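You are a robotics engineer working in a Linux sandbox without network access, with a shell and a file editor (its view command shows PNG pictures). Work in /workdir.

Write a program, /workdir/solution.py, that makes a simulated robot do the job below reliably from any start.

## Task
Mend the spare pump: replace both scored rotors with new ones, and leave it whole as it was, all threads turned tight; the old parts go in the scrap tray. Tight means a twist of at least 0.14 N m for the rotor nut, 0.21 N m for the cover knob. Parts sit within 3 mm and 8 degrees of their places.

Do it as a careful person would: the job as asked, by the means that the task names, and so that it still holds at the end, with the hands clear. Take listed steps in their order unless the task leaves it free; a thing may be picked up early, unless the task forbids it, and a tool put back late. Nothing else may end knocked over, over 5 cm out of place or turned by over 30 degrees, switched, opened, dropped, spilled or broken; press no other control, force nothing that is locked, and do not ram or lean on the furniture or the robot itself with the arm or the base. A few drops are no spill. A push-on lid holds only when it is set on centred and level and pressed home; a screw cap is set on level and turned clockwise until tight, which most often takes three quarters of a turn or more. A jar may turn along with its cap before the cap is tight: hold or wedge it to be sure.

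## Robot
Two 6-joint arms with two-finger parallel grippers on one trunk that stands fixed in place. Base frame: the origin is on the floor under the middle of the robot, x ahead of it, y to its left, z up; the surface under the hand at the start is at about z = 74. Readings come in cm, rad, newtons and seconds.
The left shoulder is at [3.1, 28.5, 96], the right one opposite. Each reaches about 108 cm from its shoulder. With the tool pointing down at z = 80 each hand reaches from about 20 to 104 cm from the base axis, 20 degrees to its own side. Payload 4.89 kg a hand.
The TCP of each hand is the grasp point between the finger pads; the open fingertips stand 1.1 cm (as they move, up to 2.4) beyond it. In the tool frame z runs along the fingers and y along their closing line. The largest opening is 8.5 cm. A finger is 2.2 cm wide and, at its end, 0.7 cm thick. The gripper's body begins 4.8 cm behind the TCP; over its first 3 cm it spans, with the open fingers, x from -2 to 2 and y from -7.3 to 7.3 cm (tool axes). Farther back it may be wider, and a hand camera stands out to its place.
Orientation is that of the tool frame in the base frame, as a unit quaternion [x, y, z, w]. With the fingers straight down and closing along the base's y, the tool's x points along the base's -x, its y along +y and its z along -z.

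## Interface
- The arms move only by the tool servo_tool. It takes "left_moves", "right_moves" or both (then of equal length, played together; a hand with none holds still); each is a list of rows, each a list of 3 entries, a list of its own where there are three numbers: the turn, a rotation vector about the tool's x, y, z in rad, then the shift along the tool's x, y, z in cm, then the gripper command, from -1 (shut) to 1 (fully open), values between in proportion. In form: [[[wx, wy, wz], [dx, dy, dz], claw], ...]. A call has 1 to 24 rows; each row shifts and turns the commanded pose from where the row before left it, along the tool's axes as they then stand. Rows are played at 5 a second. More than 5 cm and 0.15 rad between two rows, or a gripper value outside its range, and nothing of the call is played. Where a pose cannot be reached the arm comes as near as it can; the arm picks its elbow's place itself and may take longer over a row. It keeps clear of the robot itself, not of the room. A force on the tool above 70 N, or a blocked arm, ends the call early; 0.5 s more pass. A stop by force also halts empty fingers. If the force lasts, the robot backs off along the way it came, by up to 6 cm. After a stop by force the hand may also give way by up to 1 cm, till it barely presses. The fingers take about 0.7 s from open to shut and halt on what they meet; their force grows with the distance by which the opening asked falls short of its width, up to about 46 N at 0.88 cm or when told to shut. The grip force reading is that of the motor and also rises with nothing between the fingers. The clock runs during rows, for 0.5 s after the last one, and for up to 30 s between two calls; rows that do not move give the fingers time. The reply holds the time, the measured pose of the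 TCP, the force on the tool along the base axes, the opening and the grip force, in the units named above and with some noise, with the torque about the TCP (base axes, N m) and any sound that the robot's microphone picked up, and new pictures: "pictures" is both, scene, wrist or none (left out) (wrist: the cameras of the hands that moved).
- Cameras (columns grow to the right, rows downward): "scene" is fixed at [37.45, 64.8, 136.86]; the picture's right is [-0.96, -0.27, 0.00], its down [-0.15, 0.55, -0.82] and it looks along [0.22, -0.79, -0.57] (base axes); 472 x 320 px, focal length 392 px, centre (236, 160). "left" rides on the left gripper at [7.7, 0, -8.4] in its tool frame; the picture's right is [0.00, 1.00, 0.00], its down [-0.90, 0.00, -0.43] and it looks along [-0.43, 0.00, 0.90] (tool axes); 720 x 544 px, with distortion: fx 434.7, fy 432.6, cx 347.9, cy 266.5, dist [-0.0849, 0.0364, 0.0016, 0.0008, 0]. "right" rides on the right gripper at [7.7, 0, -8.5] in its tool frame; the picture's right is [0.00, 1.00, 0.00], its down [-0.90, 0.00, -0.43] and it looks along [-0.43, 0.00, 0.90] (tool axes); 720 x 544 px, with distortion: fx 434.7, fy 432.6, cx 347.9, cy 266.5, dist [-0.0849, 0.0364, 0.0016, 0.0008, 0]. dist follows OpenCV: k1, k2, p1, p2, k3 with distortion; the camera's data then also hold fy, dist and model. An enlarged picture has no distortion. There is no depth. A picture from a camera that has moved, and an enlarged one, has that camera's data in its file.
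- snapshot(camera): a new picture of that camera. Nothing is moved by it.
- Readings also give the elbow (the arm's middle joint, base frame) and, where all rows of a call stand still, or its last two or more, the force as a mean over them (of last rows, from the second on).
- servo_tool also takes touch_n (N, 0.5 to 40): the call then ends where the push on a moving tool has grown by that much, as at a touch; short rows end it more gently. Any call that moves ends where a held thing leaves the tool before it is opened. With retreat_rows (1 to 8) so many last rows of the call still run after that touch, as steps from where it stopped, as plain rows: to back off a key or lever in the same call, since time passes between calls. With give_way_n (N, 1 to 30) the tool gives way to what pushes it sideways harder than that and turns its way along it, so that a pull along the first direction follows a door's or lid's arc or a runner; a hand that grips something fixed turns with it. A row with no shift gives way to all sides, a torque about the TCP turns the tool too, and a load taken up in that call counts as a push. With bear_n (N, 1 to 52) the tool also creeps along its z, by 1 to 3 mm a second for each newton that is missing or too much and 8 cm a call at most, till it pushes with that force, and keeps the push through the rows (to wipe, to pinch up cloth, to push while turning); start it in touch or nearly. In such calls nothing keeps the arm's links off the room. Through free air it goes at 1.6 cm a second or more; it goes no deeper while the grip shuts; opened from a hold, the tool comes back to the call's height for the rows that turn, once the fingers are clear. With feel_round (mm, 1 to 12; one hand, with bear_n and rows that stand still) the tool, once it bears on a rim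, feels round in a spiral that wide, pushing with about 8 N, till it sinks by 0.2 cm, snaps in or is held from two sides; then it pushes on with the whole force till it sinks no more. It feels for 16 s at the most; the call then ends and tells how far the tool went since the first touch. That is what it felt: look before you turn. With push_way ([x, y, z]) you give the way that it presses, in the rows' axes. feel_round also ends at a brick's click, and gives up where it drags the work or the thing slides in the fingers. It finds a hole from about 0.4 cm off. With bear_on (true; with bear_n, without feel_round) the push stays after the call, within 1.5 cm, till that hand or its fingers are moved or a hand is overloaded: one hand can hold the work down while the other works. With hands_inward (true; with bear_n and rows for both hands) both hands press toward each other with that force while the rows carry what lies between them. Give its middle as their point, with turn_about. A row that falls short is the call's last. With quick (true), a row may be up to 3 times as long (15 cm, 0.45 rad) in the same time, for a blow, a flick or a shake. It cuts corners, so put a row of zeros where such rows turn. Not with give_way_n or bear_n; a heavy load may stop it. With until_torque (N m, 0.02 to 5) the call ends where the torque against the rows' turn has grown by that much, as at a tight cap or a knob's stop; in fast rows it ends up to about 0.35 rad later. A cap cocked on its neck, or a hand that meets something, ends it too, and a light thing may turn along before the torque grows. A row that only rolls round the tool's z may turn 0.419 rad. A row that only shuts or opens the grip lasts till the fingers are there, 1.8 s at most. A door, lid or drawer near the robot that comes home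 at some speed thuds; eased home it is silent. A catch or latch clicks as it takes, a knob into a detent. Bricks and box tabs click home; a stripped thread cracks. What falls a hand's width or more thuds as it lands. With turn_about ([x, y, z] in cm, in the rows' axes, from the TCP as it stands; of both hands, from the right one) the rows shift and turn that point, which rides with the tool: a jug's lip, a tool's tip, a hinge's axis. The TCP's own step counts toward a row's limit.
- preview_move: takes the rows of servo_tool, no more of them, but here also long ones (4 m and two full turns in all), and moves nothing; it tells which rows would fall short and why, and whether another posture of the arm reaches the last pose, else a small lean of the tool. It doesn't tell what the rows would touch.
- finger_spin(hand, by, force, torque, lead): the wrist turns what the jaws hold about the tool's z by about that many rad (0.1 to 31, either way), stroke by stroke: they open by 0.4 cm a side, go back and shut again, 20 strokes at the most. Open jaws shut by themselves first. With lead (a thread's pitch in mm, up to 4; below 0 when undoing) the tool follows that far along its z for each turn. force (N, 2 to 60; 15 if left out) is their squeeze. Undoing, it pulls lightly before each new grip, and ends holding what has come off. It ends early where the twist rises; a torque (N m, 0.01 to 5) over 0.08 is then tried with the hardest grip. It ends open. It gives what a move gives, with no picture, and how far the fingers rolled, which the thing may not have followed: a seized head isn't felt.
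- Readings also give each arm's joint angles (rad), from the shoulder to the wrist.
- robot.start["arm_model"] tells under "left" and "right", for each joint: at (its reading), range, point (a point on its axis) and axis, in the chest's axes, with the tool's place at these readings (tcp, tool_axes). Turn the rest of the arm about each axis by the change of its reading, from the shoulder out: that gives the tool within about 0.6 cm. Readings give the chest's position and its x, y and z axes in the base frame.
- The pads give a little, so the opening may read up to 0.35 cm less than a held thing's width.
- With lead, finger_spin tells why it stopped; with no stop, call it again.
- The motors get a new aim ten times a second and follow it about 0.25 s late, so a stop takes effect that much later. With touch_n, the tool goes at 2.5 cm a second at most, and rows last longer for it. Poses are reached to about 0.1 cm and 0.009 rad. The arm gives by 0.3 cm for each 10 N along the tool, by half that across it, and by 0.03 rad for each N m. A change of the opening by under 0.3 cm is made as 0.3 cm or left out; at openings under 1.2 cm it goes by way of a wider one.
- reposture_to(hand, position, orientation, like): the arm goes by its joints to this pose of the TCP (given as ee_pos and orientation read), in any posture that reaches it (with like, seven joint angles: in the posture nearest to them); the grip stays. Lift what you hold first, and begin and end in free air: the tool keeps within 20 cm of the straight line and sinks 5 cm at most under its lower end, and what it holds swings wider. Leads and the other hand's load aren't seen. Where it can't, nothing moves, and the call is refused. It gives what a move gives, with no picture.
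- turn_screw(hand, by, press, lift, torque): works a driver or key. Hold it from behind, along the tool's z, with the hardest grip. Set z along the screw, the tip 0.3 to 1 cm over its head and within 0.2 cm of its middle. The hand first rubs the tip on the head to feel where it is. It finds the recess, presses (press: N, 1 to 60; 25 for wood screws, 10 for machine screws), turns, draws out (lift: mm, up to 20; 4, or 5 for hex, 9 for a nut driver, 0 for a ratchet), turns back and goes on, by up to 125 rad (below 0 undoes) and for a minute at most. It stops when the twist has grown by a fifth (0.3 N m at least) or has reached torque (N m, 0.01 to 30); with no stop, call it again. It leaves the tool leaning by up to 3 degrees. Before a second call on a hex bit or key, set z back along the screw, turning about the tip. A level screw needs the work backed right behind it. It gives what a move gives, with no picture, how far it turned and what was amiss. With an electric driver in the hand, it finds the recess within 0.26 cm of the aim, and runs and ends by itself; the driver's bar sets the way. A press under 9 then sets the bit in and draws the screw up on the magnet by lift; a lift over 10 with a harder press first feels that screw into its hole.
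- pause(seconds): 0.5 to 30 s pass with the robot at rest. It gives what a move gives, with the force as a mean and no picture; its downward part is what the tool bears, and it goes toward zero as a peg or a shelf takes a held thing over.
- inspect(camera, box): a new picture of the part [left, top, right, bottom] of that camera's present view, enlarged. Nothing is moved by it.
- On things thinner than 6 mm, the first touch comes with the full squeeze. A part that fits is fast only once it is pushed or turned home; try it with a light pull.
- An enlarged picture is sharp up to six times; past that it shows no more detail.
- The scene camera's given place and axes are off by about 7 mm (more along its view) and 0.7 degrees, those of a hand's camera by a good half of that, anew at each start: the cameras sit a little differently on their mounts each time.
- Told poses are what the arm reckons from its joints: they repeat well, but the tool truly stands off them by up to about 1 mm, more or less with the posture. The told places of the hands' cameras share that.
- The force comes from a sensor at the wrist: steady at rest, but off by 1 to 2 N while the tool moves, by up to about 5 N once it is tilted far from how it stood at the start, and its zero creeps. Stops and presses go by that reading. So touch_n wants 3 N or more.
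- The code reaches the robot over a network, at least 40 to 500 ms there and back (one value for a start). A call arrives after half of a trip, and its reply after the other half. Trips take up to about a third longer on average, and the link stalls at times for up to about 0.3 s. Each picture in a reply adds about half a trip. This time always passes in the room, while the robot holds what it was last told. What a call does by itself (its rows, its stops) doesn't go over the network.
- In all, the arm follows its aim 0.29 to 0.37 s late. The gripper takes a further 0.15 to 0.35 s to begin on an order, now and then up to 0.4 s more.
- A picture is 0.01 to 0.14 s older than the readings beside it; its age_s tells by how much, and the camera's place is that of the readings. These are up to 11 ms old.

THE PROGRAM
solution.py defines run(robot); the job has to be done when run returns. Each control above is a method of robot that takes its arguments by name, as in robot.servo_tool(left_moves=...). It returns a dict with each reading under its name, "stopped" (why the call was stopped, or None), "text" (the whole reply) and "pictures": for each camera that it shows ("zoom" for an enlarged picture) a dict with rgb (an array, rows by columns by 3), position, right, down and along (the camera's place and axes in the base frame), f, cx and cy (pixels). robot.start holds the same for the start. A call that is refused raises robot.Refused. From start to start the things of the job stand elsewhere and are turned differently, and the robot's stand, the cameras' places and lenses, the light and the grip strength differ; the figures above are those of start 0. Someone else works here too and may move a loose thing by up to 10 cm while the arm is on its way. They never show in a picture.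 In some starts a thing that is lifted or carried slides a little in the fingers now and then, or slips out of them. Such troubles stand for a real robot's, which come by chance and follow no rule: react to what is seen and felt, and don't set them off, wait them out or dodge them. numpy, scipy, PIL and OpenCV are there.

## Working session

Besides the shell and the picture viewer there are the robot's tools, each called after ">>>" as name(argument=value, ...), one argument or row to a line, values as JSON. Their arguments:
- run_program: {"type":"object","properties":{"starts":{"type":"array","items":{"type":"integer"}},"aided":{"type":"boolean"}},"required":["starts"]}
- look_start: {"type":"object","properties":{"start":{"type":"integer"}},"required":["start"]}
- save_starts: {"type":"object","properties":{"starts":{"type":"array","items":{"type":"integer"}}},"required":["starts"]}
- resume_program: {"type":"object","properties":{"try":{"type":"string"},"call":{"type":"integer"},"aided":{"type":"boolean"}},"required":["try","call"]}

Start 0 reads:
time_s: 0.0
left_ee_pos: [53.09, 18.04, 113.26]
left_orientation: [0.0, 1.0, 0.0, 0.0]
left_force: [0.2, -0.1, 0.0]
left_ft_torque: [0.02, 0.03, -0.01]
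left_finger_gap: 8.51
left_grip_force: 0.1
left_joint angles: [0.215, 0.045, 0.0, 1.552, 1.597, 1.571, 0.215]
left_elbow: [7.71, 40.9, 138.5]
right_ee_pos: [52.03, -29.54, 112.52]
right_orientation: [0.0, 1.0, 0.0, 0.0]
right_force: [-0.1, 0.1, 0.1]
right_ft_torque: [-0.01, -0.01, 0.01]
right_finger_gap: 8.51
right_grip_force: 0.1
right_joint angles: [-0.021, -0.08, 0.0, 1.693, 1.613, 1.571, -0.021]
right_elbow: [2.6, -41.18, 138.38]
chest position: [-0.0, -0.0, 96.01]
chest axes: [[1.0, -0.0002, 0.0], [0.0002, 1.0, 0.0], [0.0, 0.0, 1.0]]
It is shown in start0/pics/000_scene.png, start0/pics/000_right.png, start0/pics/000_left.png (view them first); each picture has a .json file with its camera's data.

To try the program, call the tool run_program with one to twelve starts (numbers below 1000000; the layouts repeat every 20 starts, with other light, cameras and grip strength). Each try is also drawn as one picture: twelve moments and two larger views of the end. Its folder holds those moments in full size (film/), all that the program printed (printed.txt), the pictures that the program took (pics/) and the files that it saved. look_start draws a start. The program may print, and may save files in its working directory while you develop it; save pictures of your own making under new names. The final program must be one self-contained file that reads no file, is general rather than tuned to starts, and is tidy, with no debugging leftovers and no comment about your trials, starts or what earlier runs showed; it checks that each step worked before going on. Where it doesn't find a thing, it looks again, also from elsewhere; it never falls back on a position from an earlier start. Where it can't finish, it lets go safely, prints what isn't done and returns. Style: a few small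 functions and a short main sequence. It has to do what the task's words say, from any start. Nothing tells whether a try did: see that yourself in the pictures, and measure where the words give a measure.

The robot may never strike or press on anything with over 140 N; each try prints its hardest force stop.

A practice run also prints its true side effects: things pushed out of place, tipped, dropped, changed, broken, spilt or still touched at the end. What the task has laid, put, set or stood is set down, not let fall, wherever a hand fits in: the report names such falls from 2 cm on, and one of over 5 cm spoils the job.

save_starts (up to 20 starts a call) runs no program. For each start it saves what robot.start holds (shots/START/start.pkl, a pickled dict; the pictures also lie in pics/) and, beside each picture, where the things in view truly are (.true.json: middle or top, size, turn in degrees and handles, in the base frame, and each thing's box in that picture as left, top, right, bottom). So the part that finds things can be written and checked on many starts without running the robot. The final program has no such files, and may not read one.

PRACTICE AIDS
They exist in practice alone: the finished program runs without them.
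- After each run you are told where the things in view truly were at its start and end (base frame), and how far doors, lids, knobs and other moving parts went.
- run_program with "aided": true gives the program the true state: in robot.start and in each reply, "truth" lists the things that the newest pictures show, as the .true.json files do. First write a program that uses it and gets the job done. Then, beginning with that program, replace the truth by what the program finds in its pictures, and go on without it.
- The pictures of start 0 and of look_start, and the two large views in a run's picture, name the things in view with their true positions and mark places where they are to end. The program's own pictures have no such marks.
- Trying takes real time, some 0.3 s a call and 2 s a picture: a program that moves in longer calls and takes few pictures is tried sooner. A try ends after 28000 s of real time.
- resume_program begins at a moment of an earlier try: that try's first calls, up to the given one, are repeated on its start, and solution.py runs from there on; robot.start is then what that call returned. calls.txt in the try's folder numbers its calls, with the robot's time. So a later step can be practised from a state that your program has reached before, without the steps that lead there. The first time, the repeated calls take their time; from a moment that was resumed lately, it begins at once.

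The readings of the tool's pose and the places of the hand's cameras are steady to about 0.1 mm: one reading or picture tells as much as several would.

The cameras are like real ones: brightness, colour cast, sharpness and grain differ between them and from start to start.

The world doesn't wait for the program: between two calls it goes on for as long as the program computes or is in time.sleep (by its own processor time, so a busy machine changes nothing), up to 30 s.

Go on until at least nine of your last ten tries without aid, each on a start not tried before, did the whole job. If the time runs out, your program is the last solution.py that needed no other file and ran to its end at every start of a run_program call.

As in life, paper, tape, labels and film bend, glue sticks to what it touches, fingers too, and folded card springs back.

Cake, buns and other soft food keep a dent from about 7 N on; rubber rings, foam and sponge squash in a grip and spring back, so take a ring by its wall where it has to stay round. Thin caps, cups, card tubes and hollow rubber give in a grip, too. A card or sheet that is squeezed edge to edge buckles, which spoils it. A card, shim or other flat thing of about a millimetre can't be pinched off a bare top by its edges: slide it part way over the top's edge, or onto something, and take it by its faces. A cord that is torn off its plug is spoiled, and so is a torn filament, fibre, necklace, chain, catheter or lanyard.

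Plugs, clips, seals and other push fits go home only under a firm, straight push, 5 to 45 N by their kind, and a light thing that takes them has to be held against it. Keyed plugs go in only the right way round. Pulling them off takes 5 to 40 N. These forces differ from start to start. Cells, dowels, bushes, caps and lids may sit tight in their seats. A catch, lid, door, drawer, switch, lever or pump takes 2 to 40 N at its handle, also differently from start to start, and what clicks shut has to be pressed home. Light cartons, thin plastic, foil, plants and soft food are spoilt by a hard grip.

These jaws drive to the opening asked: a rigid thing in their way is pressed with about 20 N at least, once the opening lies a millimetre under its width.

```bash
cd /workdir; ls -laR . | head -50; nproc; free -g; python3 -V; cat start0/pics/*.json
```

```text
.:
total 16
drwxr-xr-x  4 agent agent 4096 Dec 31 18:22 .
drwxr-xr-x 22 root  root  4096 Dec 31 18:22 ..
drwxr-xr-x  2 agent agent 4096 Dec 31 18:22 pics
drwxr-xr-x  3 agent agent 4096 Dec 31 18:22 start0

./pics:
total 8
drwxr-xr-x 2 agent agent 4096 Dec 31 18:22 .
drwxr-xr-x 4 agent agent 4096 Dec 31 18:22 ..

./start0:
total 12
drwxr-xr-x 3 agent agent 4096 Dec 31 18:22 .
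drwxr-xr-x 4 agent agent 4096 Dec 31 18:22 ..
drwxr-xr-x 2 agent agent 4096 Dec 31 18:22 pics

./start0/pics:
total 1232
drwxr-xr-x 2 agent agent   4096 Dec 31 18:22 .
drwxr-xr-x 3 agent agent   4096 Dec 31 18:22 ..
-rw-r--r-- 1 agent agent    271 Jan  1  1970 000_left.json
-rw-r--r-- 1 agent agent 528074 Jan  1  1970 000_left.png
-rw-r--r-- 1 agent agent    271 Jan  1  1970 000_right.json
-rw-r--r-- 1 agent agent 484273 Jan  1  1970 000_right.png
-rw-r--r-- 1 agent agent    196 Jan  1  1970 000_scene.json
-rw-r--r-- 1 agent agent 222227 Jan  1  1970 000_scene.png
2
               total        used        free      shared  buff/cache   available
Mem:               3           0           3           0           0           3
Swap:              0           0           0
Python 3.13.15
{"position": [45.36, 18.08, 121.72], "right": [-0.0012, 1.0, 0.0021], "down": [0.9028, 0.0002, 0.4301], "along": [0.4301, 0.0024, -0.9028], "f": 434.7, "cx": 347.9, "cy": 266.5, "fy": 432.6, "dist": [-0.0849, 0.0364, 0.0016, 0.0008, 0], "model": "radial", "age_s": 0.034}{"position": [44.3, -29.55, 120.88], "right": [-0.0015, 1.0, 0.0027], "down": [0.9027, 0.0002, 0.4303], "along": [0.4303, 0.0031, -0.9027], "f": 434.7, "cx": 347.9, "cy": 266.5, "fy": 432.6, "dist": [-0.0849, 0.0364, 0.0016, 0.0008, 0], "model": "radial", "age_s": 0.047}{"position": [37.45, 64.8, 136.86], "right": [-0.9628, -0.2703, 0.0], "down": [-0.1537, 0.5476, -0.8225], "along": [0.2223, -0.7919, -0.5687], "f": 391.9, "cx": 236.0, "cy": 160.0, "age_s": 0.041}
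```

View /workdir/start0/pics/000_scene.png

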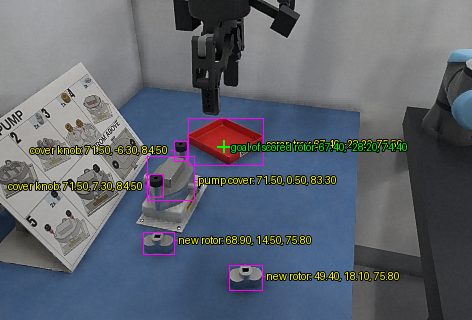

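View /workdir/start0/pics/000_right.png

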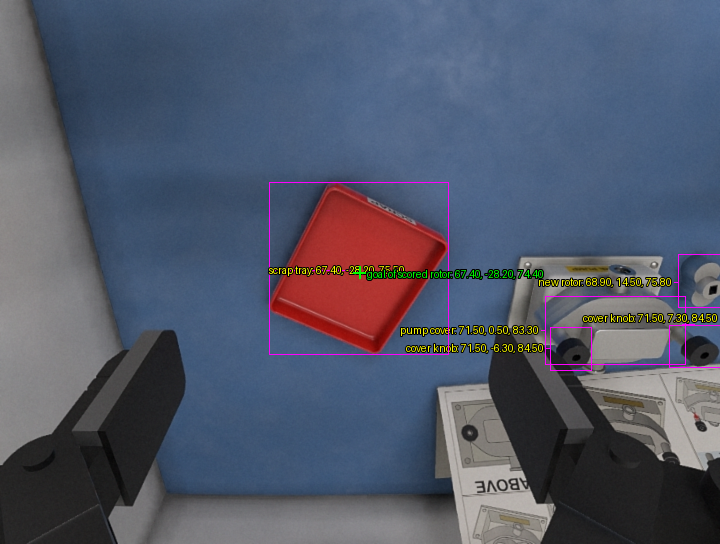

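View /workdir/start0/pics/000_left.png

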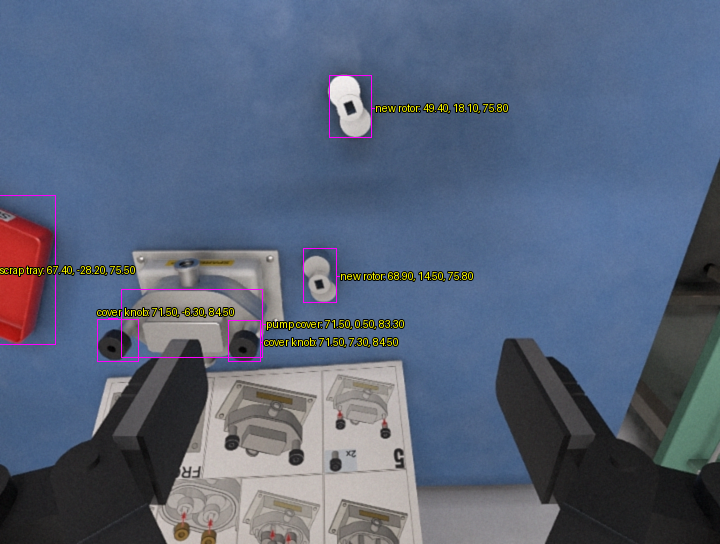

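>>> save_starts(
  starts=[0,1,2,3,4,5,6,7,8,9,10,11,12,13,14,15,16,17,18,19],
)

```text
shots/0: start.pkl, pics/000_scene.true.json, pics/000_right.true.json, pics/000_left.true.json
shots/1: start.pkl, pics/000_scene.true.json, pics/000_right.true.json, pics/000_left.true.json
shots/2: start.pkl, pics/000_scene.true.json, pics/000_right.true.json, pics/000_left.true.json
shots/3: start.pkl, pics/000_scene.true.json, pics/000_right.true.json, pics/000_left.true.json
shots/4: start.pkl, pics/000_scene.true.json, pics/000_right.true.json, pics/000_left.true.json
shots/5: start.pkl, pics/000_scene.true.json, pics/000_right.true.json, pics/000_left.true.json
shots/6: start.pkl, pics/000_scene.true.json, pics/000_right.true.json, pics/000_left.true.json
shots/7: start.pkl, pics/000_scene.true.json, pics/000_right.true.json, pics/000_left.true.json
shots/8: start.pkl, pics/000_scene.true.json, pics/000_right.true.json, pics/000_left.true.json
shots/9: start.pkl, pics/000_scene.true.json, pics/000_right.true.json, pics/000_left.true.json
shots/10: start.pkl, pics/000_scene.true.json, pics/000_right.true.json, pics/000_left.true.json
shots/11: start.pkl, pics/000_scene.true.json, pics/000_right.true.json, pics/000_left.true.json
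shots/12: start.pkl, pics/000_scene.true.json, pics/000_right.true.json, pics/000_left.true.json
shots/13: start.pkl, pics/000_scene.true.json, pics/000_right.true.json, pics/000_left.true.json
shots/14: start.pkl, pics/000_scene.true.json, pics/000_right.true.json, pics/000_left.true.json
shots/15: start.pkl, pics/000_scene.true.json, pics/000_right.true.json, pics/000_left.true.json
shots/16: start.pkl, pics/000_scene.true.json, pics/000_right.true.json, pics/000_left.true.json
shots/17: start.pkl, pics/000_scene.true.json, pics/000_right.true.json, pics/000_left.true.json
shots/18: start.pkl, pics/000_scene.true.json, pics/000_right.true.json, pics/000_left.true.json
shots/19: start.pkl, pics/000_scene.true.json, pics/000_right.true.json, pics/000_left.true.json
```

```bash
cd /workdir; ls shots/0 shots/0/pics; for c in scene left right; do cat shots/0/pics/000_$c.true.json; echo; done; python3 -c "
import pickle
s=pickle.load(open('shots/0/start.pkl','rb'))
for k,v in s.items():
    if k=='pictures':
        for c,p in v.items(): print(c,{a:(b if a!='rgb' else b.shape) for a,b in p.items()})
    else: print(k,':',v)
"; pip list 2>/dev/null
```

```text
shots/0:
pics
start.pkl

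shots/0/pics:
000_left.json
000_left.png
000_left.true.json
000_right.json
000_right.png
000_right.true.json
000_scene.json
000_scene.png
000_scene.true.json
{"time_s": 0.0, "things": [{"name": "new rotor", "centre": [49.4, 18.1, 75.8], "size": [6.2, 3.1, 3.6], "yaw": -159.0, "tilt": 0, "foot_top_z": [74.0, 77.6], "box": [229, 265, 262, 290]}, {"name": "new rotor", "centre": [68.9, 14.5, 75.8], "size": [6.2, 3.1, 3.6], "yaw": -166.0, "tilt": 0, "foot_top_z": [74.0, 77.6], "box": [143, 232, 174, 254]}, {"name": "pump cover", "centre": [71.5, 0.5, 83.3], "size": [15.8, 8.6, 3.0], "yaw": -90.0, "tilt": 0, "foot_top_z": [81.8, 84.7], "box": [147, 156, 194, 200]}, {"name": "cover knob", "centre": [71.5, 7.3, 84.5], "size": [2.9, 2.9, 4.5], "yaw": -90.0, "tilt": 0, "foot_top_z": [82.3, 86.8], "box": [149, 174, 163, 197]}, {"name": "cover knob", "centre": [71.5, -6.3, 84.5], "size": [2.9, 2.9, 4.5], "yaw": -90.0, "tilt": 0, "foot_top_z": [82.3, 86.8], "box": [174, 141, 187, 161]}, {"name": "scrap tray", "top": [67.4, -28.2, 74.4], "size": [14.4, 16.4], "yaw": -117.0}, {"name": "scrap tray", "centre": [67.4, -28.2, 75.5], "size": [15.0, 17.0, 3.0], "yaw": -117.0, "tilt": 0, "foot_top_z": [74.0, 77.0], "box": [188, 118, 263, 165]}]}
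{"time_s": 0.0, "things": [{"name": "new rotor", "centre": [49.4, 18.1, 75.8], "size": [6.2, 3.1, 3.6], "yaw": -159.0, "tilt": 0, "foot_top_z": [74.0, 77.6], "box": [329, 75, 371, 137]}, {"name": "new rotor", "centre": [68.9, 14.5, 75.8], "size": [6.2, 3.1, 3.6], "yaw": -166.0, "tilt": 0, "foot_top_z": [74.0, 77.6], "box": [303, 248, 336, 302]}, {"name": "pump cover", "centre": [71.5, 0.5, 83.3], "size": [15.8, 8.6, 3.0], "yaw": -90.0, "tilt": 0, "foot_top_z": [81.8, 84.7], "box": [121, 289, 262, 357]}, {"name": "cover knob", "centre": [71.5, 7.3, 84.5], "size": [2.9, 2.9, 4.5], "yaw": -90.0, "tilt": 0, "foot_top_z": [82.3, 86.8], "box": [228, 320, 260, 361]}, {"name": "cover knob", "centre": [71.5, -6.3, 84.5], "size": [2.9, 2.9, 4.5], "yaw": -90.0, "tilt": 0, "foot_top_z": [82.3, 86.8], "box": [97, 319, 138, 361]}, {"name": "scrap tray", "top": [67.4, -28.2, 74.4], "size": [14.4, 16.4], "yaw": -117.0}, {"name": "scrap tray", "centre": [67.4, -28.2, 75.5], "size": [15.0, 17.0, 3.0], "yaw": -117.0, "tilt": 0, "foot_top_z": [74.0, 77.0], "box": [-28, 195, 55, 344]}]}
{"time_s": 0.0, "things": [{"name": "new rotor", "centre": [49.4, 18.1, 75.8], "size": [6.2, 3.1, 3.6], "yaw": -159.0, "tilt": 0, "foot_top_z": [74.0, 77.6]}, {"name": "new rotor", "centre": [68.9, 14.5, 75.8], "size": [6.2, 3.1, 3.6], "yaw": -166.0, "tilt": 0, "foot_top_z": [74.0, 77.6], "box": [678, 254, 724, 307]}, {"name": "pump cover", "centre": [71.5, 0.5, 83.3], "size": [15.8, 8.6, 3.0], "yaw": -90.0, "tilt": 0, "foot_top_z": [81.8, 84.7], "box": [545, 296, 685, 364]}, {"name": "cover knob", "centre": [71.5, 7.3, 84.5], "size": [2.9, 2.9, 4.5], "yaw": -90.0, "tilt": 0, "foot_top_z": [82.3, 86.8], "box": [669, 325, 720, 367]}, {"name": "cover knob", "centre": [71.5, -6.3, 84.5], "size": [2.9, 2.9, 4.5],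 "yaw": -90.0, "tilt": 0, "foot_top_z": [82.3, 86.8], "box": [550, 327, 591, 370]}, {"name": "scrap tray", "top": [67.4, -28.2, 74.4], "size": [14.4, 16.4], "yaw": -117.0}, {"name": "scrap tray", "centre": [67.4, -28.2, 75.5], "size": [15.0, 17.0, 3.0], "yaw": -117.0, "tilt": 0, "foot_top_z": [74.0, 77.0], "box": [269, 182, 448, 354]}]}
stopped : None
text : time_s: 0.0
left_ee_pos: [53.09, 18.04, 113.26]
left_orientation: [0.0, 1.0, 0.0, 0.0]
left_force: [0.2, -0.1, 0.0]
left_ft_torque: [0.02, 0.03, -0.01]
left_finger_gap: 8.51
left_grip_force: 0.1
left_joint angles: [0.215, 0.045, 0.0, 1.552, 1.597, 1.571, 0.215]
left_elbow: [7.71, 40.9, 138.5]
right_ee_pos: [52.03, -29.54, 112.52]
right_orientation: [0.0, 1.0, 0.0, 0.0]
right_force: [-0.1, 0.1, 0.1]
right_ft_torque: [-0.01, -0.01, 0.01]
right_finger_gap: 8.51
right_grip_force: 0.1
right_joint angles: [-0.021, -0.08, 0.0, 1.693, 1.613, 1.571, -0.021]
right_elbow: [2.6, -41.18, 138.38]
chest position: [-0.0, -0.0, 96.01]
chest axes: [[1.0, -0.0002, 0.0], [0.0002, 1.0, 0.0], [0.0, 0.0, 1.0]]
time_s : 0.0
left_ee_pos : [53.09, 18.04, 113.26]
left_orientation : [0.0, 1.0, 0.0, 0.0]
left_force : [0.2, -0.1, 0.0]
left_ft_torque : [0.02, 0.03, -0.01]
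left_finger_gap : 8.51
left_grip_force : 0.1
left_joint angles : [0.215, 0.045, 0.0, 1.552, 1.597, 1.571, 0.215]
left_elbow : [7.71, 40.9, 138.5]
right_ee_pos : [52.03, -29.54, 112.52]
right_orientation : [0.0, 1.0, 0.0, 0.0]
right_force : [-0.1, 0.1, 0.1]
right_ft_torque : [-0.01, -0.01, 0.01]
right_finger_gap : 8.51
right_grip_force : 0.1
right_joint angles : [-0.021, -0.08, 0.0, 1.693, 1.613, 1.571, -0.021]
right_elbow : [2.6, -41.18, 138.38]
chest position : [-0.0, -0.0, 96.01]
chest axes : [[1.0, -0.0002, 0.0], [0.0002, 1.0, 0.0], [0.0, 0.0, 1.0]]
scene {'position': array([ 37.45,  64.8 , 136.86]), 'right': array([-0.9628, -0.2703,  0.    ]), 'down': array([-0.1537,  0.5476, -0.8225]), 'along': array([ 0.2223, -0.7919, -0.5687]), 'f': 391.9, 'cx': 236.0, 'cy': 160.0, 'age_s': 0.041, 'rgb': (320, 472, 3)}
right {'position': array([ 44.3 , -29.55, 120.88]), 'right': array([-0.0015,  1.    ,  0.0027]), 'down': array([9.027e-01, 2.000e-04, 4.303e-01]), 'along': array([ 0.4303,  0.0031, -0.9027]), 'f': 434.7, 'cx': 347.9, 'cy': 266.5, 'fy': 432.6, 'dist': array([-0.0849,  0.0364,  0.0016,  0.0008,  0.    ]), 'model': 'radial', 'age_s': 0.047, 'rgb': (544, 720, 3)}
left {'position': array([ 45.36,  18.08, 121.72]), 'right': array([-0.0012,  1.    ,  0.0021]), 'down': array([9.028e-01, 2.000e-04, 4.301e-01]), 'along': array([ 0.4301,  0.0024, -0.9028]), 'f': 434.7, 'cx': 347.9, 'cy': 266.5, 'fy': 432.6, 'dist': array([-0.0849,  0.0364,  0.0016,  0.0008,  0.    ]), 'model': 'radial', 'age_s': 0.034, 'rgb': (544, 720, 3)}
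arm_model : {'left': {'at': [0.21415, 0.04485, 0.00017, 1.5516, 1.5968, 1.57045, 0.2145], 'range': [[-2.96706, 2.96706], [-1.65806, 1.95477], [0.0, 0.0], [0.03491, 2.86234], [-1.15192, 4.76475], [-2.96706, 2.96706], [-3.05433, 3.05433]], 'point': [[6.0, 42.0, 0.0], [3.07, 28.52, 0.0], [3.07, 28.52, 0.0], [7.71, 40.91, 42.46], [46.0, 32.59, 41.45], [43.31, 20.18, 41.45], [53.08, 18.05, 31.45]], 'axis': [[0.0, 0.0, -1.0], [0.2125, 0.9772, 0.0], [0.0, 0.0, 0.0], [0.2125, 0.9772, 0.0], [-0.2125, -0.9772, 0.0], [0.9772, -0.2125, 0.0003], [-0.0002, 0.0004, 1.0]], 'slides': [False, False, False, False, False, False, False], 'tcp': [53.08, 18.04, 17.25], 'tool_axes': [[-1.0, -0.0004, -0.0002], [-0.0004, 1.0, -0.0004], [0.0002, -0.0004, -1.0]]}, 'right': {'at': [-0.02059, -0.08011, 0.0, 1.69297, 1.61286, 1.57045, -0.02129], 'range': [[-2.96706, 2.96706], [-1.65806, 1.95477], [0.0, 0.0], [0.03491, 2.86234], [-1.15192, 4.76475], [-2.96706, 2.96706], [-3.05433, 3.05433]], 'point': [[6.0, -42.0, 0.0], [6.28, -28.2, 0.0], [6.28, -28.2, 0.0], [2.62, -41.23, 42.36], [41.77, -42.04, 40.71], [42.03, -29.34, 40.71], [52.03, -29.54, 30.71]], 'axis': [[0.0, 0.0, 1.0], [0.0206, 0.9998, 0.0], [0.0, 0.0, 0.0], [0.0206, 0.9998, 0.0], [-0.0206, -0.9998, 0.0], [-0.9998, 0.0206, 0.0], [0.0, 0.0003, -1.0]], 'slides': [False, False, False, False, False, False, False], 'tcp': [52.03, -29.54, 16.51], 'tool_axes': [[-1.0, -0.0006, 0.0], [-0.0006, 1.0, 0.0003], [0.0, 0.0003, -1.0]]}}
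```

```bash
cd /workdir; mkdir -p v; python3 -c "
import cv2,numpy as np
ims=[cv2.imread(f'shots/{i}/pics/000_scene.png') for i in range(20)]
for i,m in enumerate(ims): cv2.putText(m,str(i),(5,20),0,0.7,(0,255,255),2)
cv2.imwrite('v/scenes.png',np.vstack([np.hstack(ims[r*4:r*4+4]) for r in range(5)]))
"
```

```text
(no output)
```

View /workdir/v/scenes.png

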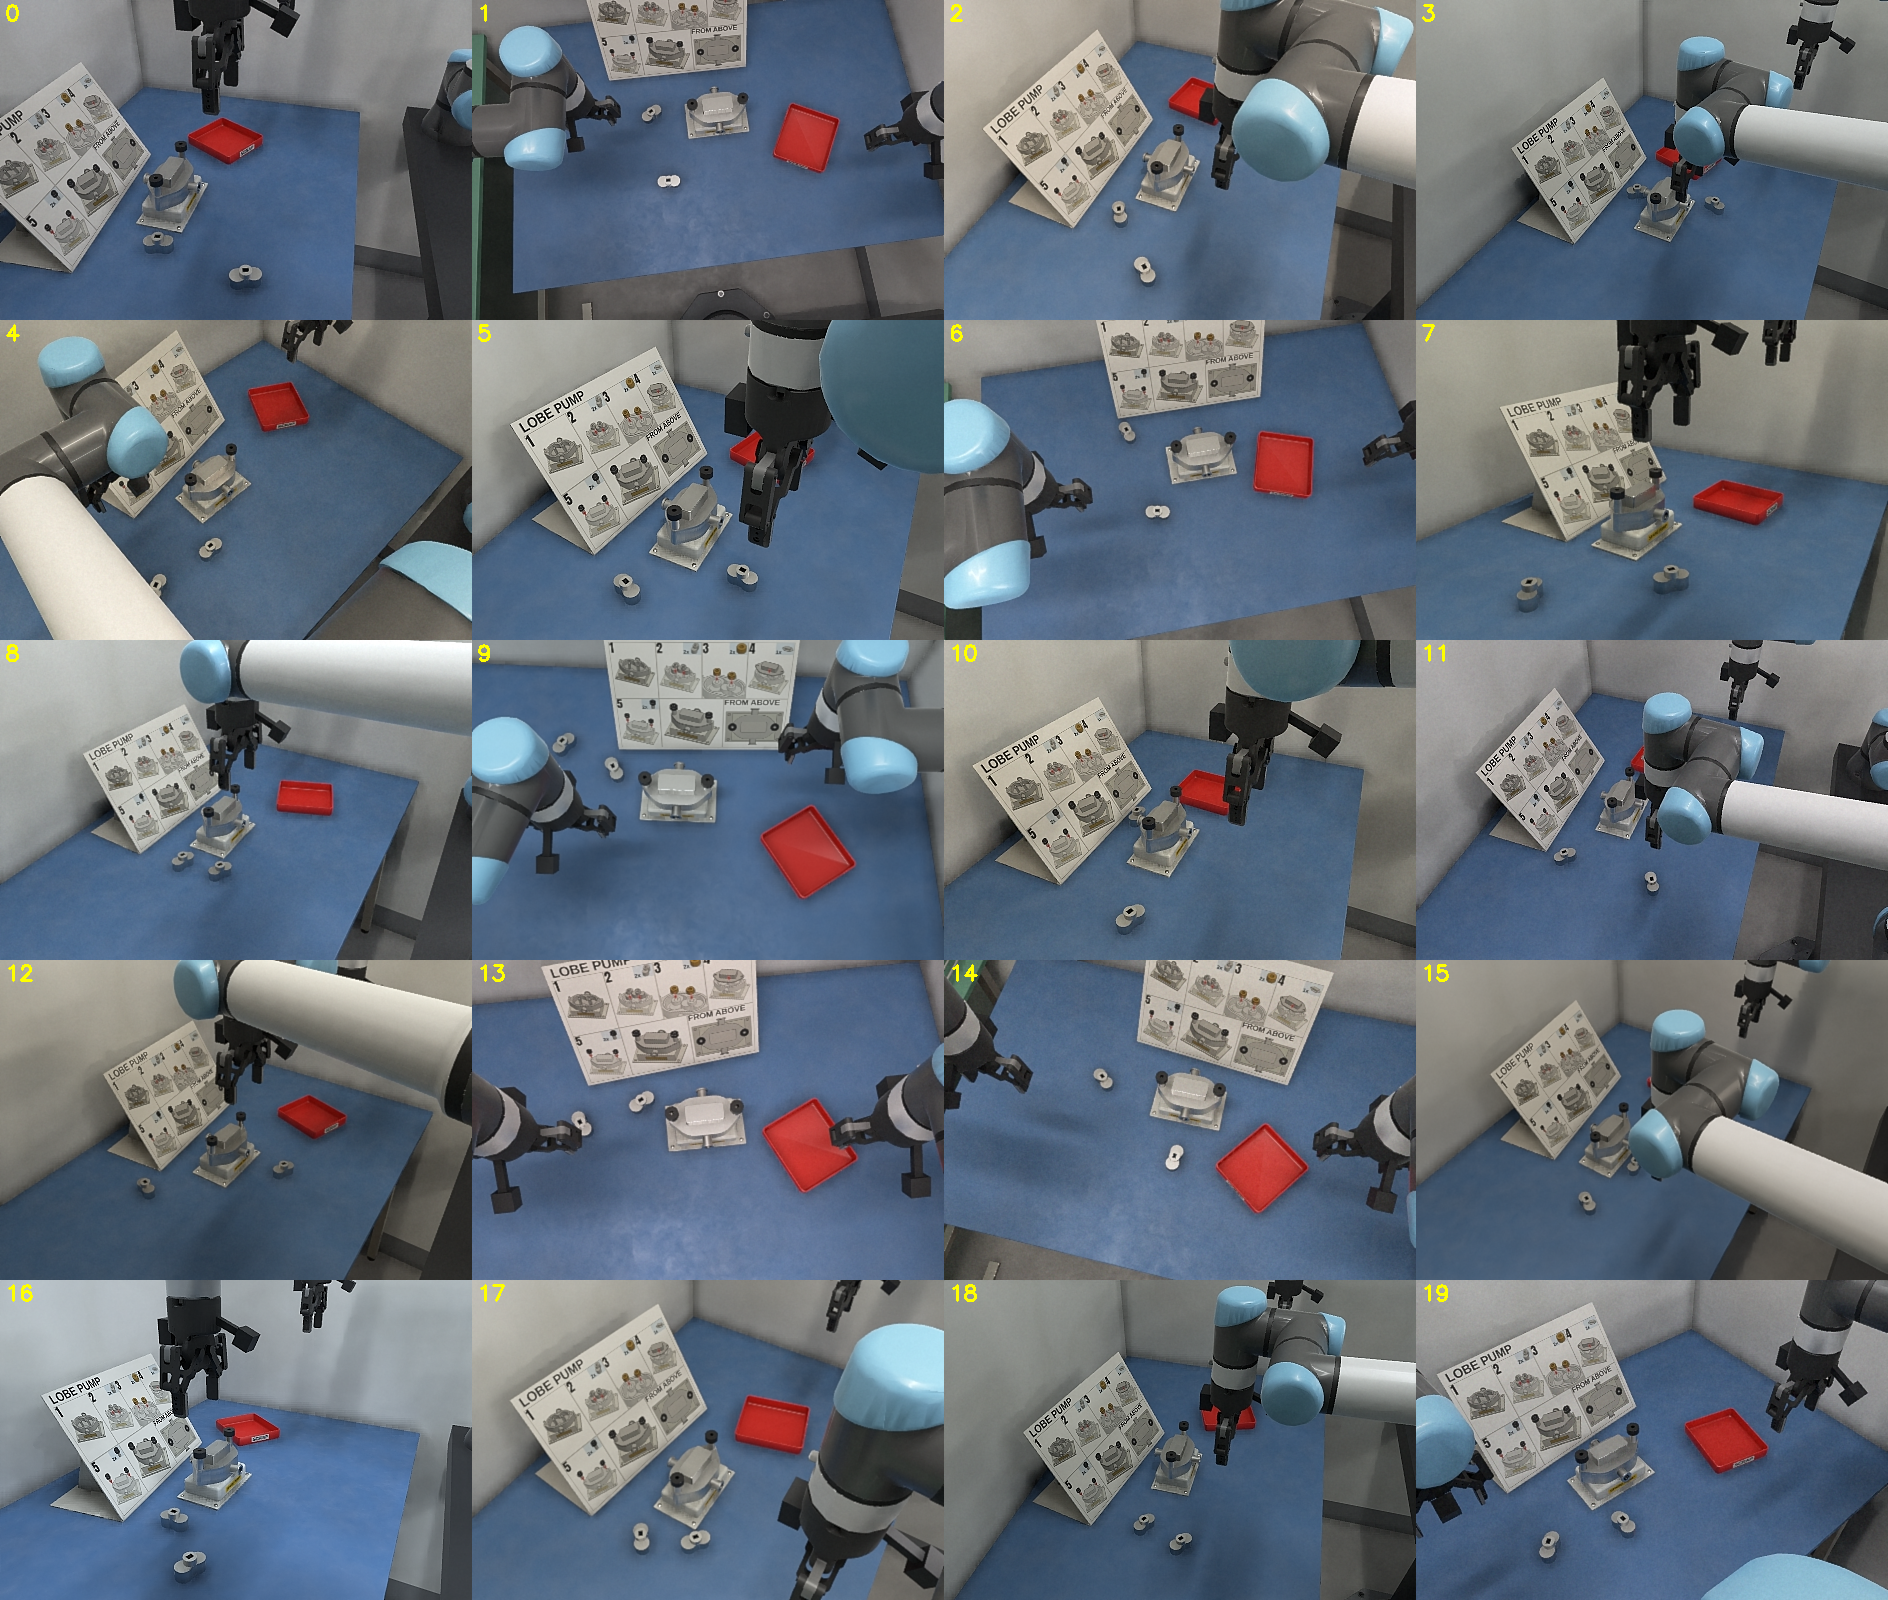

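```bash
cd /workdir; python3 -c "
import json,pickle
for i in range(20):
    s=pickle.load(open(f'shots/{i}/start.pkl','rb'))
    seen={}
    for c in ['scene','left','right']:
        for t in json.load(open(f'shots/{i}/pics/000_{c}.true.json'))['things']:
            if 'centre' in t: seen[(t['name'],tuple(t['centre']))]=t
    print(i,'L',s['left_ee_pos'],'R',s['right_ee_pos'],'chest',s['chest position'],s['chest axes'][0], s['left_orientation'])
    for k,t in sorted(seen.items()): print('    ',t['name'],t['centre'],t['size'],t['yaw'],t['foot_top_z'])
"; python3 -c "
import cv2,scipy,numpy,PIL;print(cv2.__version__,scipy.__version__,numpy.__version__)"; python3 -c "import matplotlib; print(matplotlib.__version__)"; python3 -c "import mujoco"; which gcc g++
```

```text
0 L [53.09, 18.04, 113.26] R [52.03, -29.54, 112.52] chest [-0.0, -0.0, 96.01] [1.0, -0.0002, 0.0] [0.0, 1.0, 0.0, 0.0]
     cover knob [71.5, -6.3, 84.5] [2.9, 2.9, 4.5] -90.0 [82.3, 86.8]
     cover knob [71.5, 7.3, 84.5] [2.9, 2.9, 4.5] -90.0 [82.3, 86.8]
     new rotor [49.4, 18.1, 75.8] [6.2, 3.1, 3.6] -159.0 [74.0, 77.6]
     new rotor [68.9, 14.5, 75.8] [6.2, 3.1, 3.6] -166.0 [74.0, 77.6]
     pump cover [71.5, 0.5, 83.3] [15.8, 8.6, 3.0] -90.0 [81.8, 84.7]
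     scrap tray [67.4, -28.2, 75.5] [15.0, 17.0, 3.0] -117.0 [74.0, 77.0]
1 L [67.56, 24.54, 103.49] R [53.76, -35.86, 108.22] chest [-0.01, 0.0, 96.0] [1.0, 0.0, 0.0] [0.0, 1.0, 0.0, 0.0]
     cover knob [76.5, -11.3, 84.5] [2.9, 2.9, 4.5] -90.0 [82.3, 86.8]
     cover knob [76.5, 2.3, 84.5] [2.9, 2.9, 4.5] -90.0 [82.3, 86.8]
     new rotor [58.8, 11.4, 75.8] [6.2, 3.1, 3.6] 86.0 [74.0, 77.6]
     new rotor [79.7, 14.3, 75.8] [6.2, 3.1, 3.6] -58.0 [74.0, 77.6]
     pump cover [76.5, -4.5, 83.3] [15.8, 8.6, 3.0] -90.0 [81.8, 84.7]
     pump leaflet [101.9, 5.2, 87.3] [42.0, 19.3, 26.5] -91.0 [74.0, 100.5]
     scrap tray [66.5, -29.1, 75.5] [15.0, 17.0, 3.0] -118.0 [74.0, 77.0]
2 L [52.88, 18.55, 107.14] R [57.15, -26.21, 102.72] chest [0.0, -0.01, 96.0] [1.0, -0.0002, 0.0] [0.0, 1.0, 0.0, 0.0]
     cover knob [71.5, -6.3, 84.5] [2.9, 2.9, 4.5] -90.0 [82.3, 86.8]
     cover knob [71.5, 7.3, 84.5] [2.9, 2.9, 4.5] -90.0 [82.3, 86.8]
     new rotor [66.2, 26.8, 75.8] [6.2, 3.1, 3.6] -39.0 [74.0, 77.6]
     new rotor [78.0, 15.6, 75.8] [6.2, 3.1, 3.6] 125.0 [74.0, 77.6]
     pump cover [71.5, 0.5, 83.3] [15.8, 8.6, 3.0] -90.0 [81.8, 84.7]
     scrap tray [73.4, -32.2, 75.5] [15.0, 17.0, 3.0] -100.0 [74.0, 77.0]
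3 L [63.54, 18.51, 104.65] R [51.07, -23.23, 112.72] chest [0.0, 0.0, 96.02] [1.0, -0.0002, 0.0] [0.0, 1.0, 0.0, 0.0]
     cover knob [76.5, -6.3, 84.5] [2.9, 2.9, 4.5] -90.0 [82.3, 86.8]
     cover knob [76.5, 7.3, 84.5] [2.9, 2.9, 4.5] -90.0 [82.3, 86.8]
     new rotor [65.1, -8.3, 75.8] [6.2, 3.1, 3.6] -18.0 [74.0, 77.6]
     new rotor [87.6, -3.3, 75.8] [6.2, 3.1, 3.6] 34.0 [74.0, 77.6]
     pump cover [76.5, 0.5, 83.3] [15.8, 8.6, 3.0] -90.0 [81.8, 84.7]
4 L [56.3, 25.56, 105.0] R [57.77, -26.55, 107.88] chest [-0.01, -0.01, 96.01] [1.0, -0.0002, 0.0] [0.0, 1.0, -0.001, 0.002]
     cover knob [61.5, -6.3, 84.5] [2.9, 2.9, 4.5] -90.0 [82.3, 86.8]
     cover knob [61.5, 7.3, 84.5] [2.9, 2.9, 4.5] -90.0 [82.3, 86.8]
     new rotor [48.7, 13.2, 75.8] [6.2, 3.1, 3.6] 89.0 [74.0, 77.6]
     new rotor [50.0, 28.5, 75.8] [6.2, 3.1, 3.6] 119.0 [74.0, 77.6]
     pump cover [61.5, 0.5, 83.3] [15.8, 8.6, 3.0] -90.0 [81.8, 84.7]
     pump leaflet [83.4, 2.6, 87.3] [42.0, 19.3, 26.5] -77.0 [74.0, 100.5]
     scrap tray [70.6, -35.3, 75.5] [15.0, 17.0, 3.0] -120.0 [74.0, 77.0]
5 L [57.85, 25.4, 112.43] R [59.46, -34.18, 106.43] chest [-0.01, 0.01, 95.98] [1.0, -0.0002, 0.0] [0.0, 1.0, 0.0, 0.0]
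     cover knob [81.5, -6.3, 84.5] [2.9, 2.9, 4.5] -90.0 [82.3, 86.8]
     cover knob [81.5, 7.3, 84.5] [2.9, 2.9, 4.5] -90.0 [82.3, 86.8]
     new rotor [67.1, 7.6, 75.8] [6.2, 3.1, 3.6] 172.0 [74.0, 77.6]
     new rotor [85.4, 19.4, 75.8] [6.2, 3.1, 3.6] -22.0 [74.0, 77.6]
     pump cover [81.5, 0.5, 83.3] [15.8, 8.6, 3.0] -90.0 [81.8, 84.7]
     scrap tray [75.4, -32.5, 75.5] [15.0, 17.0, 3.0] -106.0 [74.0, 77.0]
6 L [63.0, 31.2, 110.16] R [63.86, -31.4, 105.19] chest [0.0, 0.01, 95.99] [1.0, -0.0002, 0.0] [0.0, 1.0, 0.0, 0.0]
     cover knob [81.5, -6.3, 84.5] [2.9, 2.9, 4.5] -90.0 [82.3, 86.8]
     cover knob [81.5, 7.3, 84.5] [2.9, 2.9, 4.5] -90.0 [82.3, 86.8]
     new rotor [68.5, 14.5, 75.8] [6.2, 3.1, 3.6] -101.0 [74.0, 77.6]
     new rotor [92.8, 19.3, 75.8] [6.2, 3.1, 3.6] -159.0 [74.0, 77.6]
     pump cover [81.5, 0.5, 83.3] [15.8, 8.6, 3.0] -90.0 [81.8, 84.7]
     scrap tray [75.9, -21.2, 75.5] [15.0, 17.0, 3.0] -109.0 [74.0, 77.0]
7 L [61.46, 23.8, 105.02] R [63.23, -25.19, 108.96] chest [-0.0, 0.0, 96.0] [1.0, -0.0002, 0.0] [0.0, 1.0, 0.0, 0.0]
     cover knob [81.5, -6.3, 84.5] [2.9, 2.9, 4.5] -90.0 [82.3, 86.8]
     cover knob [81.5, 7.3, 84.5] [2.9, 2.9, 4.5] -90.0 [82.3, 86.8]
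     new rotor [66.3, 13.0, 75.8] [6.2, 3.1, 3.6] 52.0 [74.0, 77.6]
     new rotor [83.7, 28.3, 75.8] [6.2, 3.1, 3.6] 121.0 [74.0, 77.6]
     pump cover [81.5, 0.5, 83.3] [15.8, 8.6, 3.0] -90.0 [81.8, 84.7]
     scrap tray [69.7, -24.7, 75.5] [15.0, 17.0, 3.0] -95.0 [74.0, 77.0]
8 L [52.68, 19.08, 110.63] R [63.61, -41.39, 109.26] chest [-0.02, 0.01, 96.0] [1.0, 0.0, 0.0] [0.004, 1.0, 0.001, 0.0]
     cover knob [71.5, -11.3, 84.5] [2.9, 2.9, 4.5] -90.0 [82.3, 86.8]
     cover knob [71.5, 2.3, 84.5] [2.9, 2.9, 4.5] -90.0 [82.3, 86.8]
     new rotor [63.4, 10.1, 75.8] [6.2, 3.1, 3.6] -119.0 [74.0, 77.6]
     new rotor [73.8, 11.6, 75.8] [6.2, 3.1, 3.6] -108.0 [74.0, 77.6]
     pump cover [71.5, -4.5, 83.3] [15.8, 8.6, 3.0] -90.0 [81.8, 84.7]
     scrap tray [58.5, -32.8, 75.5] [15.0, 17.0, 3.0] -69.0 [74.0, 77.0]
9 L [54.02, 15.04, 103.4] R [68.9, -25.6, 104.04] chest [-0.0, -0.01, 96.02] [1.0, -0.0002, 0.0] [0.0, 1.0, 0.0, 0.0]
     cover knob [71.5, -6.3, 84.5] [2.9, 2.9, 4.5] -90.0 [82.3, 86.8]
     cover knob [71.5, 7.3, 84.5] [2.9, 2.9, 4.5] -90.0 [82.3, 86.8]
     new rotor [78.3, 16.7, 75.8] [6.2, 3.1, 3.6] -149.0 [74.0, 77.6]
     new rotor [84.6, 30.1, 75.8] [6.2, 3.1, 3.6] 143.0 [74.0, 77.6]
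     pump cover [71.5, 0.5, 83.3] [15.8, 8.6, 3.0] -90.0 [81.8, 84.7]
     pump leaflet [95.0, -4.1, 87.3] [42.0, 19.3, 26.5] -87.0 [74.0, 100.5]
     scrap tray [59.6, -29.6, 75.5] [15.0, 17.0, 3.0] -56.0 [74.0, 77.0]
10 L [57.9, 15.19, 106.92] R [62.22, -36.28, 105.11] chest [0.01, 0.0, 95.99] [1.0, -0.0002, 0.0] [0.0, 1.0, 0.0, 0.0]
     cover knob [81.5, -11.3, 84.5] [2.9, 2.9, 4.5] -90.0 [82.3, 86.8]
     cover knob [81.5, 2.3, 84.5] [2.9, 2.9, 4.5] -90.0 [82.3, 86.8]
     new rotor [77.4, 18.3, 75.8] [6.2, 3.1, 3.6] -111.0 [74.0, 77.6]
     new rotor [92.9, -11.1, 75.8] [6.2, 3.1, 3.6] -85.0 [74.0, 77.6]
     pump cover [81.5, -4.5, 83.3] [15.8, 8.6, 3.0] -90.0 [81.8, 84.7]
     scrap tray [79.8, -29.9, 75.5] [15.0, 17.0, 3.0] -93.0 [74.0, 77.0]
11 L [54.86, 23.34, 107.15] R [49.77, -25.78, 105.78] chest [-0.01, 0.02, 96.0] [1.0, -0.0002, 0.0] [0.0, 1.0, -0.001, 0.001]
     cover knob [76.5, -11.3, 84.5] [2.9, 2.9, 4.5] -90.0 [82.3, 86.8]
     cover knob [76.5, 2.3, 84.5] [2.9, 2.9, 4.5] -90.0 [82.3, 86.8]
     new rotor [59.5, 17.3, 75.8] [6.2, 3.1, 3.6] -58.0 [74.0, 77.6]
     new rotor [85.4, 16.9, 75.8] [6.2, 3.1, 3.6] 46.0 [74.0, 77.6]
     pump cover [76.5, -4.5, 83.3] [15.8, 8.6, 3.0] -90.0 [81.8, 84.7]
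     scrap tray [72.9, -31.2, 75.5] [15.0, 17.0, 3.0] -96.0 [74.0, 77.0]
12 L [54.2, 14.4, 113.01] R [50.81, -23.61, 112.45] chest [-0.01, 0.01, 96.01] [1.0, -0.0002, 0.0] [-0.001, 1.0, 0.0, 0.001]
     cover knob [71.5, -11.3, 84.5] [2.9, 2.9, 4.5] -90.0 [82.3, 86.8]
     cover knob [71.5, 2.3, 84.5] [2.9, 2.9, 4.5] -90.0 [82.3, 86.8]
     new rotor [56.3, -9.2, 75.8] [6.2, 3.1, 3.6] 67.0 [74.0, 77.6]
     new rotor [82.4, 16.8, 75.8] [6.2, 3.1, 3.6] 159.0 [74.0, 77.6]
     pump cover [71.5, -4.5, 83.3] [15.8, 8.6, 3.0] -90.0 [81.8, 84.7]
     scrap tray [61.4, -37.4, 75.5] [15.0, 17.0, 3.0] -109.0 [74.0, 77.0]
13 L [60.55, 20.32, 111.64] R [57.27, -28.3, 110.91] chest [0.0, -0.0, 96.01] [1.0, -0.0002, 0.0] [0.0, 1.0, 0.0, 0.0]
     cover knob [71.5, -11.3, 84.5] [2.9, 2.9, 4.5] -90.0 [82.3, 86.8]
     cover knob [71.5, 2.3, 84.5] [2.9, 2.9, 4.5] -90.0 [82.3, 86.8]
     new rotor [74.3, 23.8, 75.8] [6.2, 3.1, 3.6] 27.0 [74.0, 77.6]
     new rotor [78.2, 9.7, 75.8] [6.2, 3.1, 3.6] 120.0 [74.0, 77.6]
     pump cover [71.5, -4.5, 83.3] [15.8, 8.6, 3.0] -90.0 [81.8, 84.7]
     scrap tray [63.9, -27.5, 75.5] [15.0, 17.0, 3.0] -65.0 [74.0, 77.0]
14 L [63.89, 31.33, 107.97] R [62.52, -28.22, 111.12] chest [-0.01, 0.02, 96.0] [1.0, -0.0002, 0.0] [0.0, 1.0, 0.0, 0.0]
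     cover knob [81.5, -6.3, 84.5] [2.9, 2.9, 4.5] -90.0 [82.3, 86.8]
     cover knob [81.5, 7.3, 84.5] [2.9, 2.9, 4.5] -90.0 [82.3, 86.8]
     new rotor [66.3, 0.7, 75.8] [6.2, 3.1, 3.6] 172.0 [74.0, 77.6]
     new rotor [82.6, 23.4, 75.8] [6.2, 3.1, 3.6] 51.0 [74.0, 77.6]
     pump cover [81.5, 0.5, 83.3] [15.8, 8.6, 3.0] -90.0 [81.8, 84.7]
     scrap tray [68.7, -20.1, 75.5] [15.0, 17.0, 3.0] -127.0 [74.0, 77.0]
15 L [52.06, 20.82, 108.56] R [58.67, -36.53, 104.44] chest [0.0, 0.0, 96.01] [1.0, -0.0002, 0.0] [0.0, 1.0, 0.0, 0.0]
     cover knob [81.5, -6.3, 84.5] [2.9, 2.9, 4.5] -90.0 [82.3, 86.8]
     cover knob [81.5, 7.3, 84.5] [2.9, 2.9, 4.5] -90.0 [82.3, 86.8]
     new rotor [72.0, 2.4, 75.8] [6.2, 3.1, 3.6] 92.0 [74.0, 77.6]
     new rotor [75.8, 19.9, 75.8] [6.2, 3.1, 3.6] -29.0 [74.0, 77.6]
     pump cover [81.5, 0.5, 83.3] [15.8, 8.6, 3.0] -90.0 [81.8, 84.7]
     scrap tray [79.1, -36.3, 75.5] [15.0, 17.0, 3.0] -97.0 [74.0, 77.0]
16 L [55.54, 23.88, 104.73] R [54.57, -30.22, 109.45] chest [-0.01, -0.01, 95.98] [1.0, -0.0002, 0.0] [0.0, 1.0, 0.0, 0.0]
     cover knob [66.5, -6.3, 84.5] [2.9, 2.9, 4.5] -90.0 [82.3, 86.8]
     cover knob [66.5, 7.3, 84.5] [2.9, 2.9, 4.5] -90.0 [82.3, 86.8]
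     new rotor [55.8, 28.0, 75.8] [6.2, 3.1, 3.6] 72.0 [74.0, 77.6]
     new rotor [66.3, 18.1, 75.8] [6.2, 3.1, 3.6] 1.0 [74.0, 77.6]
     pump cover [66.5, 0.5, 83.3] [15.8, 8.6, 3.0] -90.0 [81.8, 84.7]
     pump leaflet [89.2, 3.0, 87.3] [42.0, 19.3, 26.5] -81.0 [74.0, 100.5]
     scrap tray [74.5, -33.2, 75.5] [15.0, 17.0, 3.0] -126.0 [74.0, 77.0]
17 L [50.06, 25.15, 112.58] R [67.73, -37.88, 103.59] chest [0.01, 0.0, 95.99] [1.0, -0.0002, 0.0] [0.0, 1.0, 0.0, 0.0]
     cover knob [81.5, -6.3, 84.5] [2.9, 2.9, 4.5] -90.0 [82.3, 86.8]
     cover knob [81.5, 7.3, 84.5] [2.9, 2.9, 4.5] -90.0 [82.3, 86.8]
     new rotor [74.1, 12.3, 75.8] [6.2, 3.1, 3.6] 53.0 [74.0, 77.6]
     new rotor [84.2, 17.5, 75.8] [6.2, 3.1, 3.6] -50.0 [74.0, 77.6]
     pump cover [81.5, 0.5, 83.3] [15.8, 8.6, 3.0] -90.0 [81.8, 84.7]
     scrap tray [74.7, -26.6, 75.5] [15.0, 17.0, 3.0] -75.0 [74.0, 77.0]
18 L [64.86, 26.31, 110.42] R [59.15, -31.27, 108.4] chest [0.0, -0.01, 96.0] [1.0, -0.0002, 0.0] [0.0, 1.0, 0.0, 0.0]
     cover knob [81.5, -6.3, 84.5] [2.9, 2.9, 4.5] -90.0 [82.3, 86.8]
     cover knob [81.5, 7.3, 84.5] [2.9, 2.9, 4.5] -90.0 [82.3, 86.8]
     new rotor [73.7, 26.2, 75.8] [6.2, 3.1, 3.6] 54.0 [74.0, 77.6]
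     new rotor [84.4, 22.8, 75.8] [6.2, 3.1, 3.6] 61.0 [74.0, 77.6]
     pump cover [81.5, 0.5, 83.3] [15.8, 8.6, 3.0] -90.0 [81.8, 84.7]
     scrap tray [72.3, -29.5, 75.5] [15.0, 17.0, 3.0] -70.0 [74.0, 77.0]
19 L [69.79, 34.88, 102.76] R [52.14, -20.61, 103.41] chest [-0.0, -0.01, 95.99] [1.0, -0.0002, 0.0] [0.0, 1.0, -0.001, -0.001]
     cover knob [81.5, -6.3, 84.5] [2.9, 2.9, 4.5] -90.0 [82.3, 86.8]
     cover knob [81.5, 7.3, 84.5] [2.9, 2.9, 4.5] -90.0 [82.3, 86.8]
     new rotor [68.2, 6.5, 75.8] [6.2, 3.1, 3.6] 4.0 [74.0, 77.6]
     new rotor [73.1, 21.5, 75.8] [6.2, 3.1, 3.6] -46.0 [74.0, 77.6]
     pump cover [81.5, 0.5, 83.3] [15.8, 8.6, 3.0] -90.0 [81.8, 84.7]
     scrap tray [72.9, -28.9, 75.5] [15.0, 17.0, 3.0] -103.0 [74.0, 77.0]
4.12.0 1.16.1 2.3.5Traceback (most recent call last):
  File "<string>", line 1, in <module>
    import matplotlib; print(matplotlib.__version__)
    ^^^^^^^^^^^^^^^^^
ModuleNotFoundError: No module named 'matplotlib'
which: no gcc in (/usr/local/sbin:/usr/local/bin:/usr/sbin:/usr/bin:/sbin:/bin)
which: no g++ in (/usr/local/sbin:/usr/local/bin:/usr/sbin:/usr/bin:/sbin:/bin)
```

```bash
cd /workdir; cat > solution.py <<'EOF'
import numpy as np, cv2
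from scipy.spatial.transform import Rotation as Rot

DOWN = Rot.from_quat([0,1,0,0])
def ori(yaw=0, pitch=0):
    return Rot.from_euler('z', yaw, degrees=True)*Rot.from_euler('y', -pitch, degrees=True)*DOWN

class Arm:
    def __init__(s, robot, side):
        s.robot, s.side = robot, side
        s.last = robot.start
        s.claw = 1
    @property
    def p(s): return np.array(s.last[s.side+'_ee_pos'])
    @property
    def R(s): return Rot.from_quat(s.last[s.side+'_orientation'])
    def go(s, p, R, **kw):
        p=np.array(p,float)
        p0,R0=s.p,s.R
        rv=(R0.inv()*R).as_rotvec()
        n=int(max(1,np.ceil(np.linalg.norm(p-p0)/4),np.ceil(np.linalg.norm(rv)/0.14)))
        rows=[]
        for i in range(n):
            Ri=R0*Rot.from_rotvec(rv*i/n)
            rows.append([list(rv/n), list(Ri.inv().apply((p-p0)/n)), s.claw])
        for i in range(0,n,24):
            s.last=s.robot.servo_tool(**{s.side+'_moves':rows[i:i+24]},**kw)
        print('go',p,'->',s.p,np.degrees((R.inv()*s.R).as_rotvec()).round(2),s.last['stopped'],s.last['time_s'])
        return s.last

def run(robot):
    L=Arm(robot,'left')
    print([m for m in dir(robot) if not m.startswith('_')])
    r=L.go([66,2,106],ori(0,25),pictures='wrist')
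    print(r['text']); print(r.get('truth'))
    for b in ([60,0,360,226],[360,0,660,226],[60,180,360,406],[360,180,660,406]):
        r=robot.inspect(camera='left',box=b)
    print(r['text']); print({k:(v if k!='rgb' else v.shape) for k,v in r['pictures']['zoom'].items()})
    L.go([69,0.5,95],ori(0,0),pictures='wrist')
    robot.inspect(camera='left',box=[160,100,540,387])
    L.go([69,0.5,98],ori(0,-25),pictures='wrist')
    L.go([62,0.5,88],ori(0,35),pictures='wrist')
    L.go([62,0.5,98],ori(0,0))
    L.go([68.9,14.5,92],ori(0,0))
    L.go([68.9,14.5,84],ori(0,0),pictures='wrist')
    robot.inspect(camera='left',box=[240,170,460,340])
EOF
```

```text
(no output)
```

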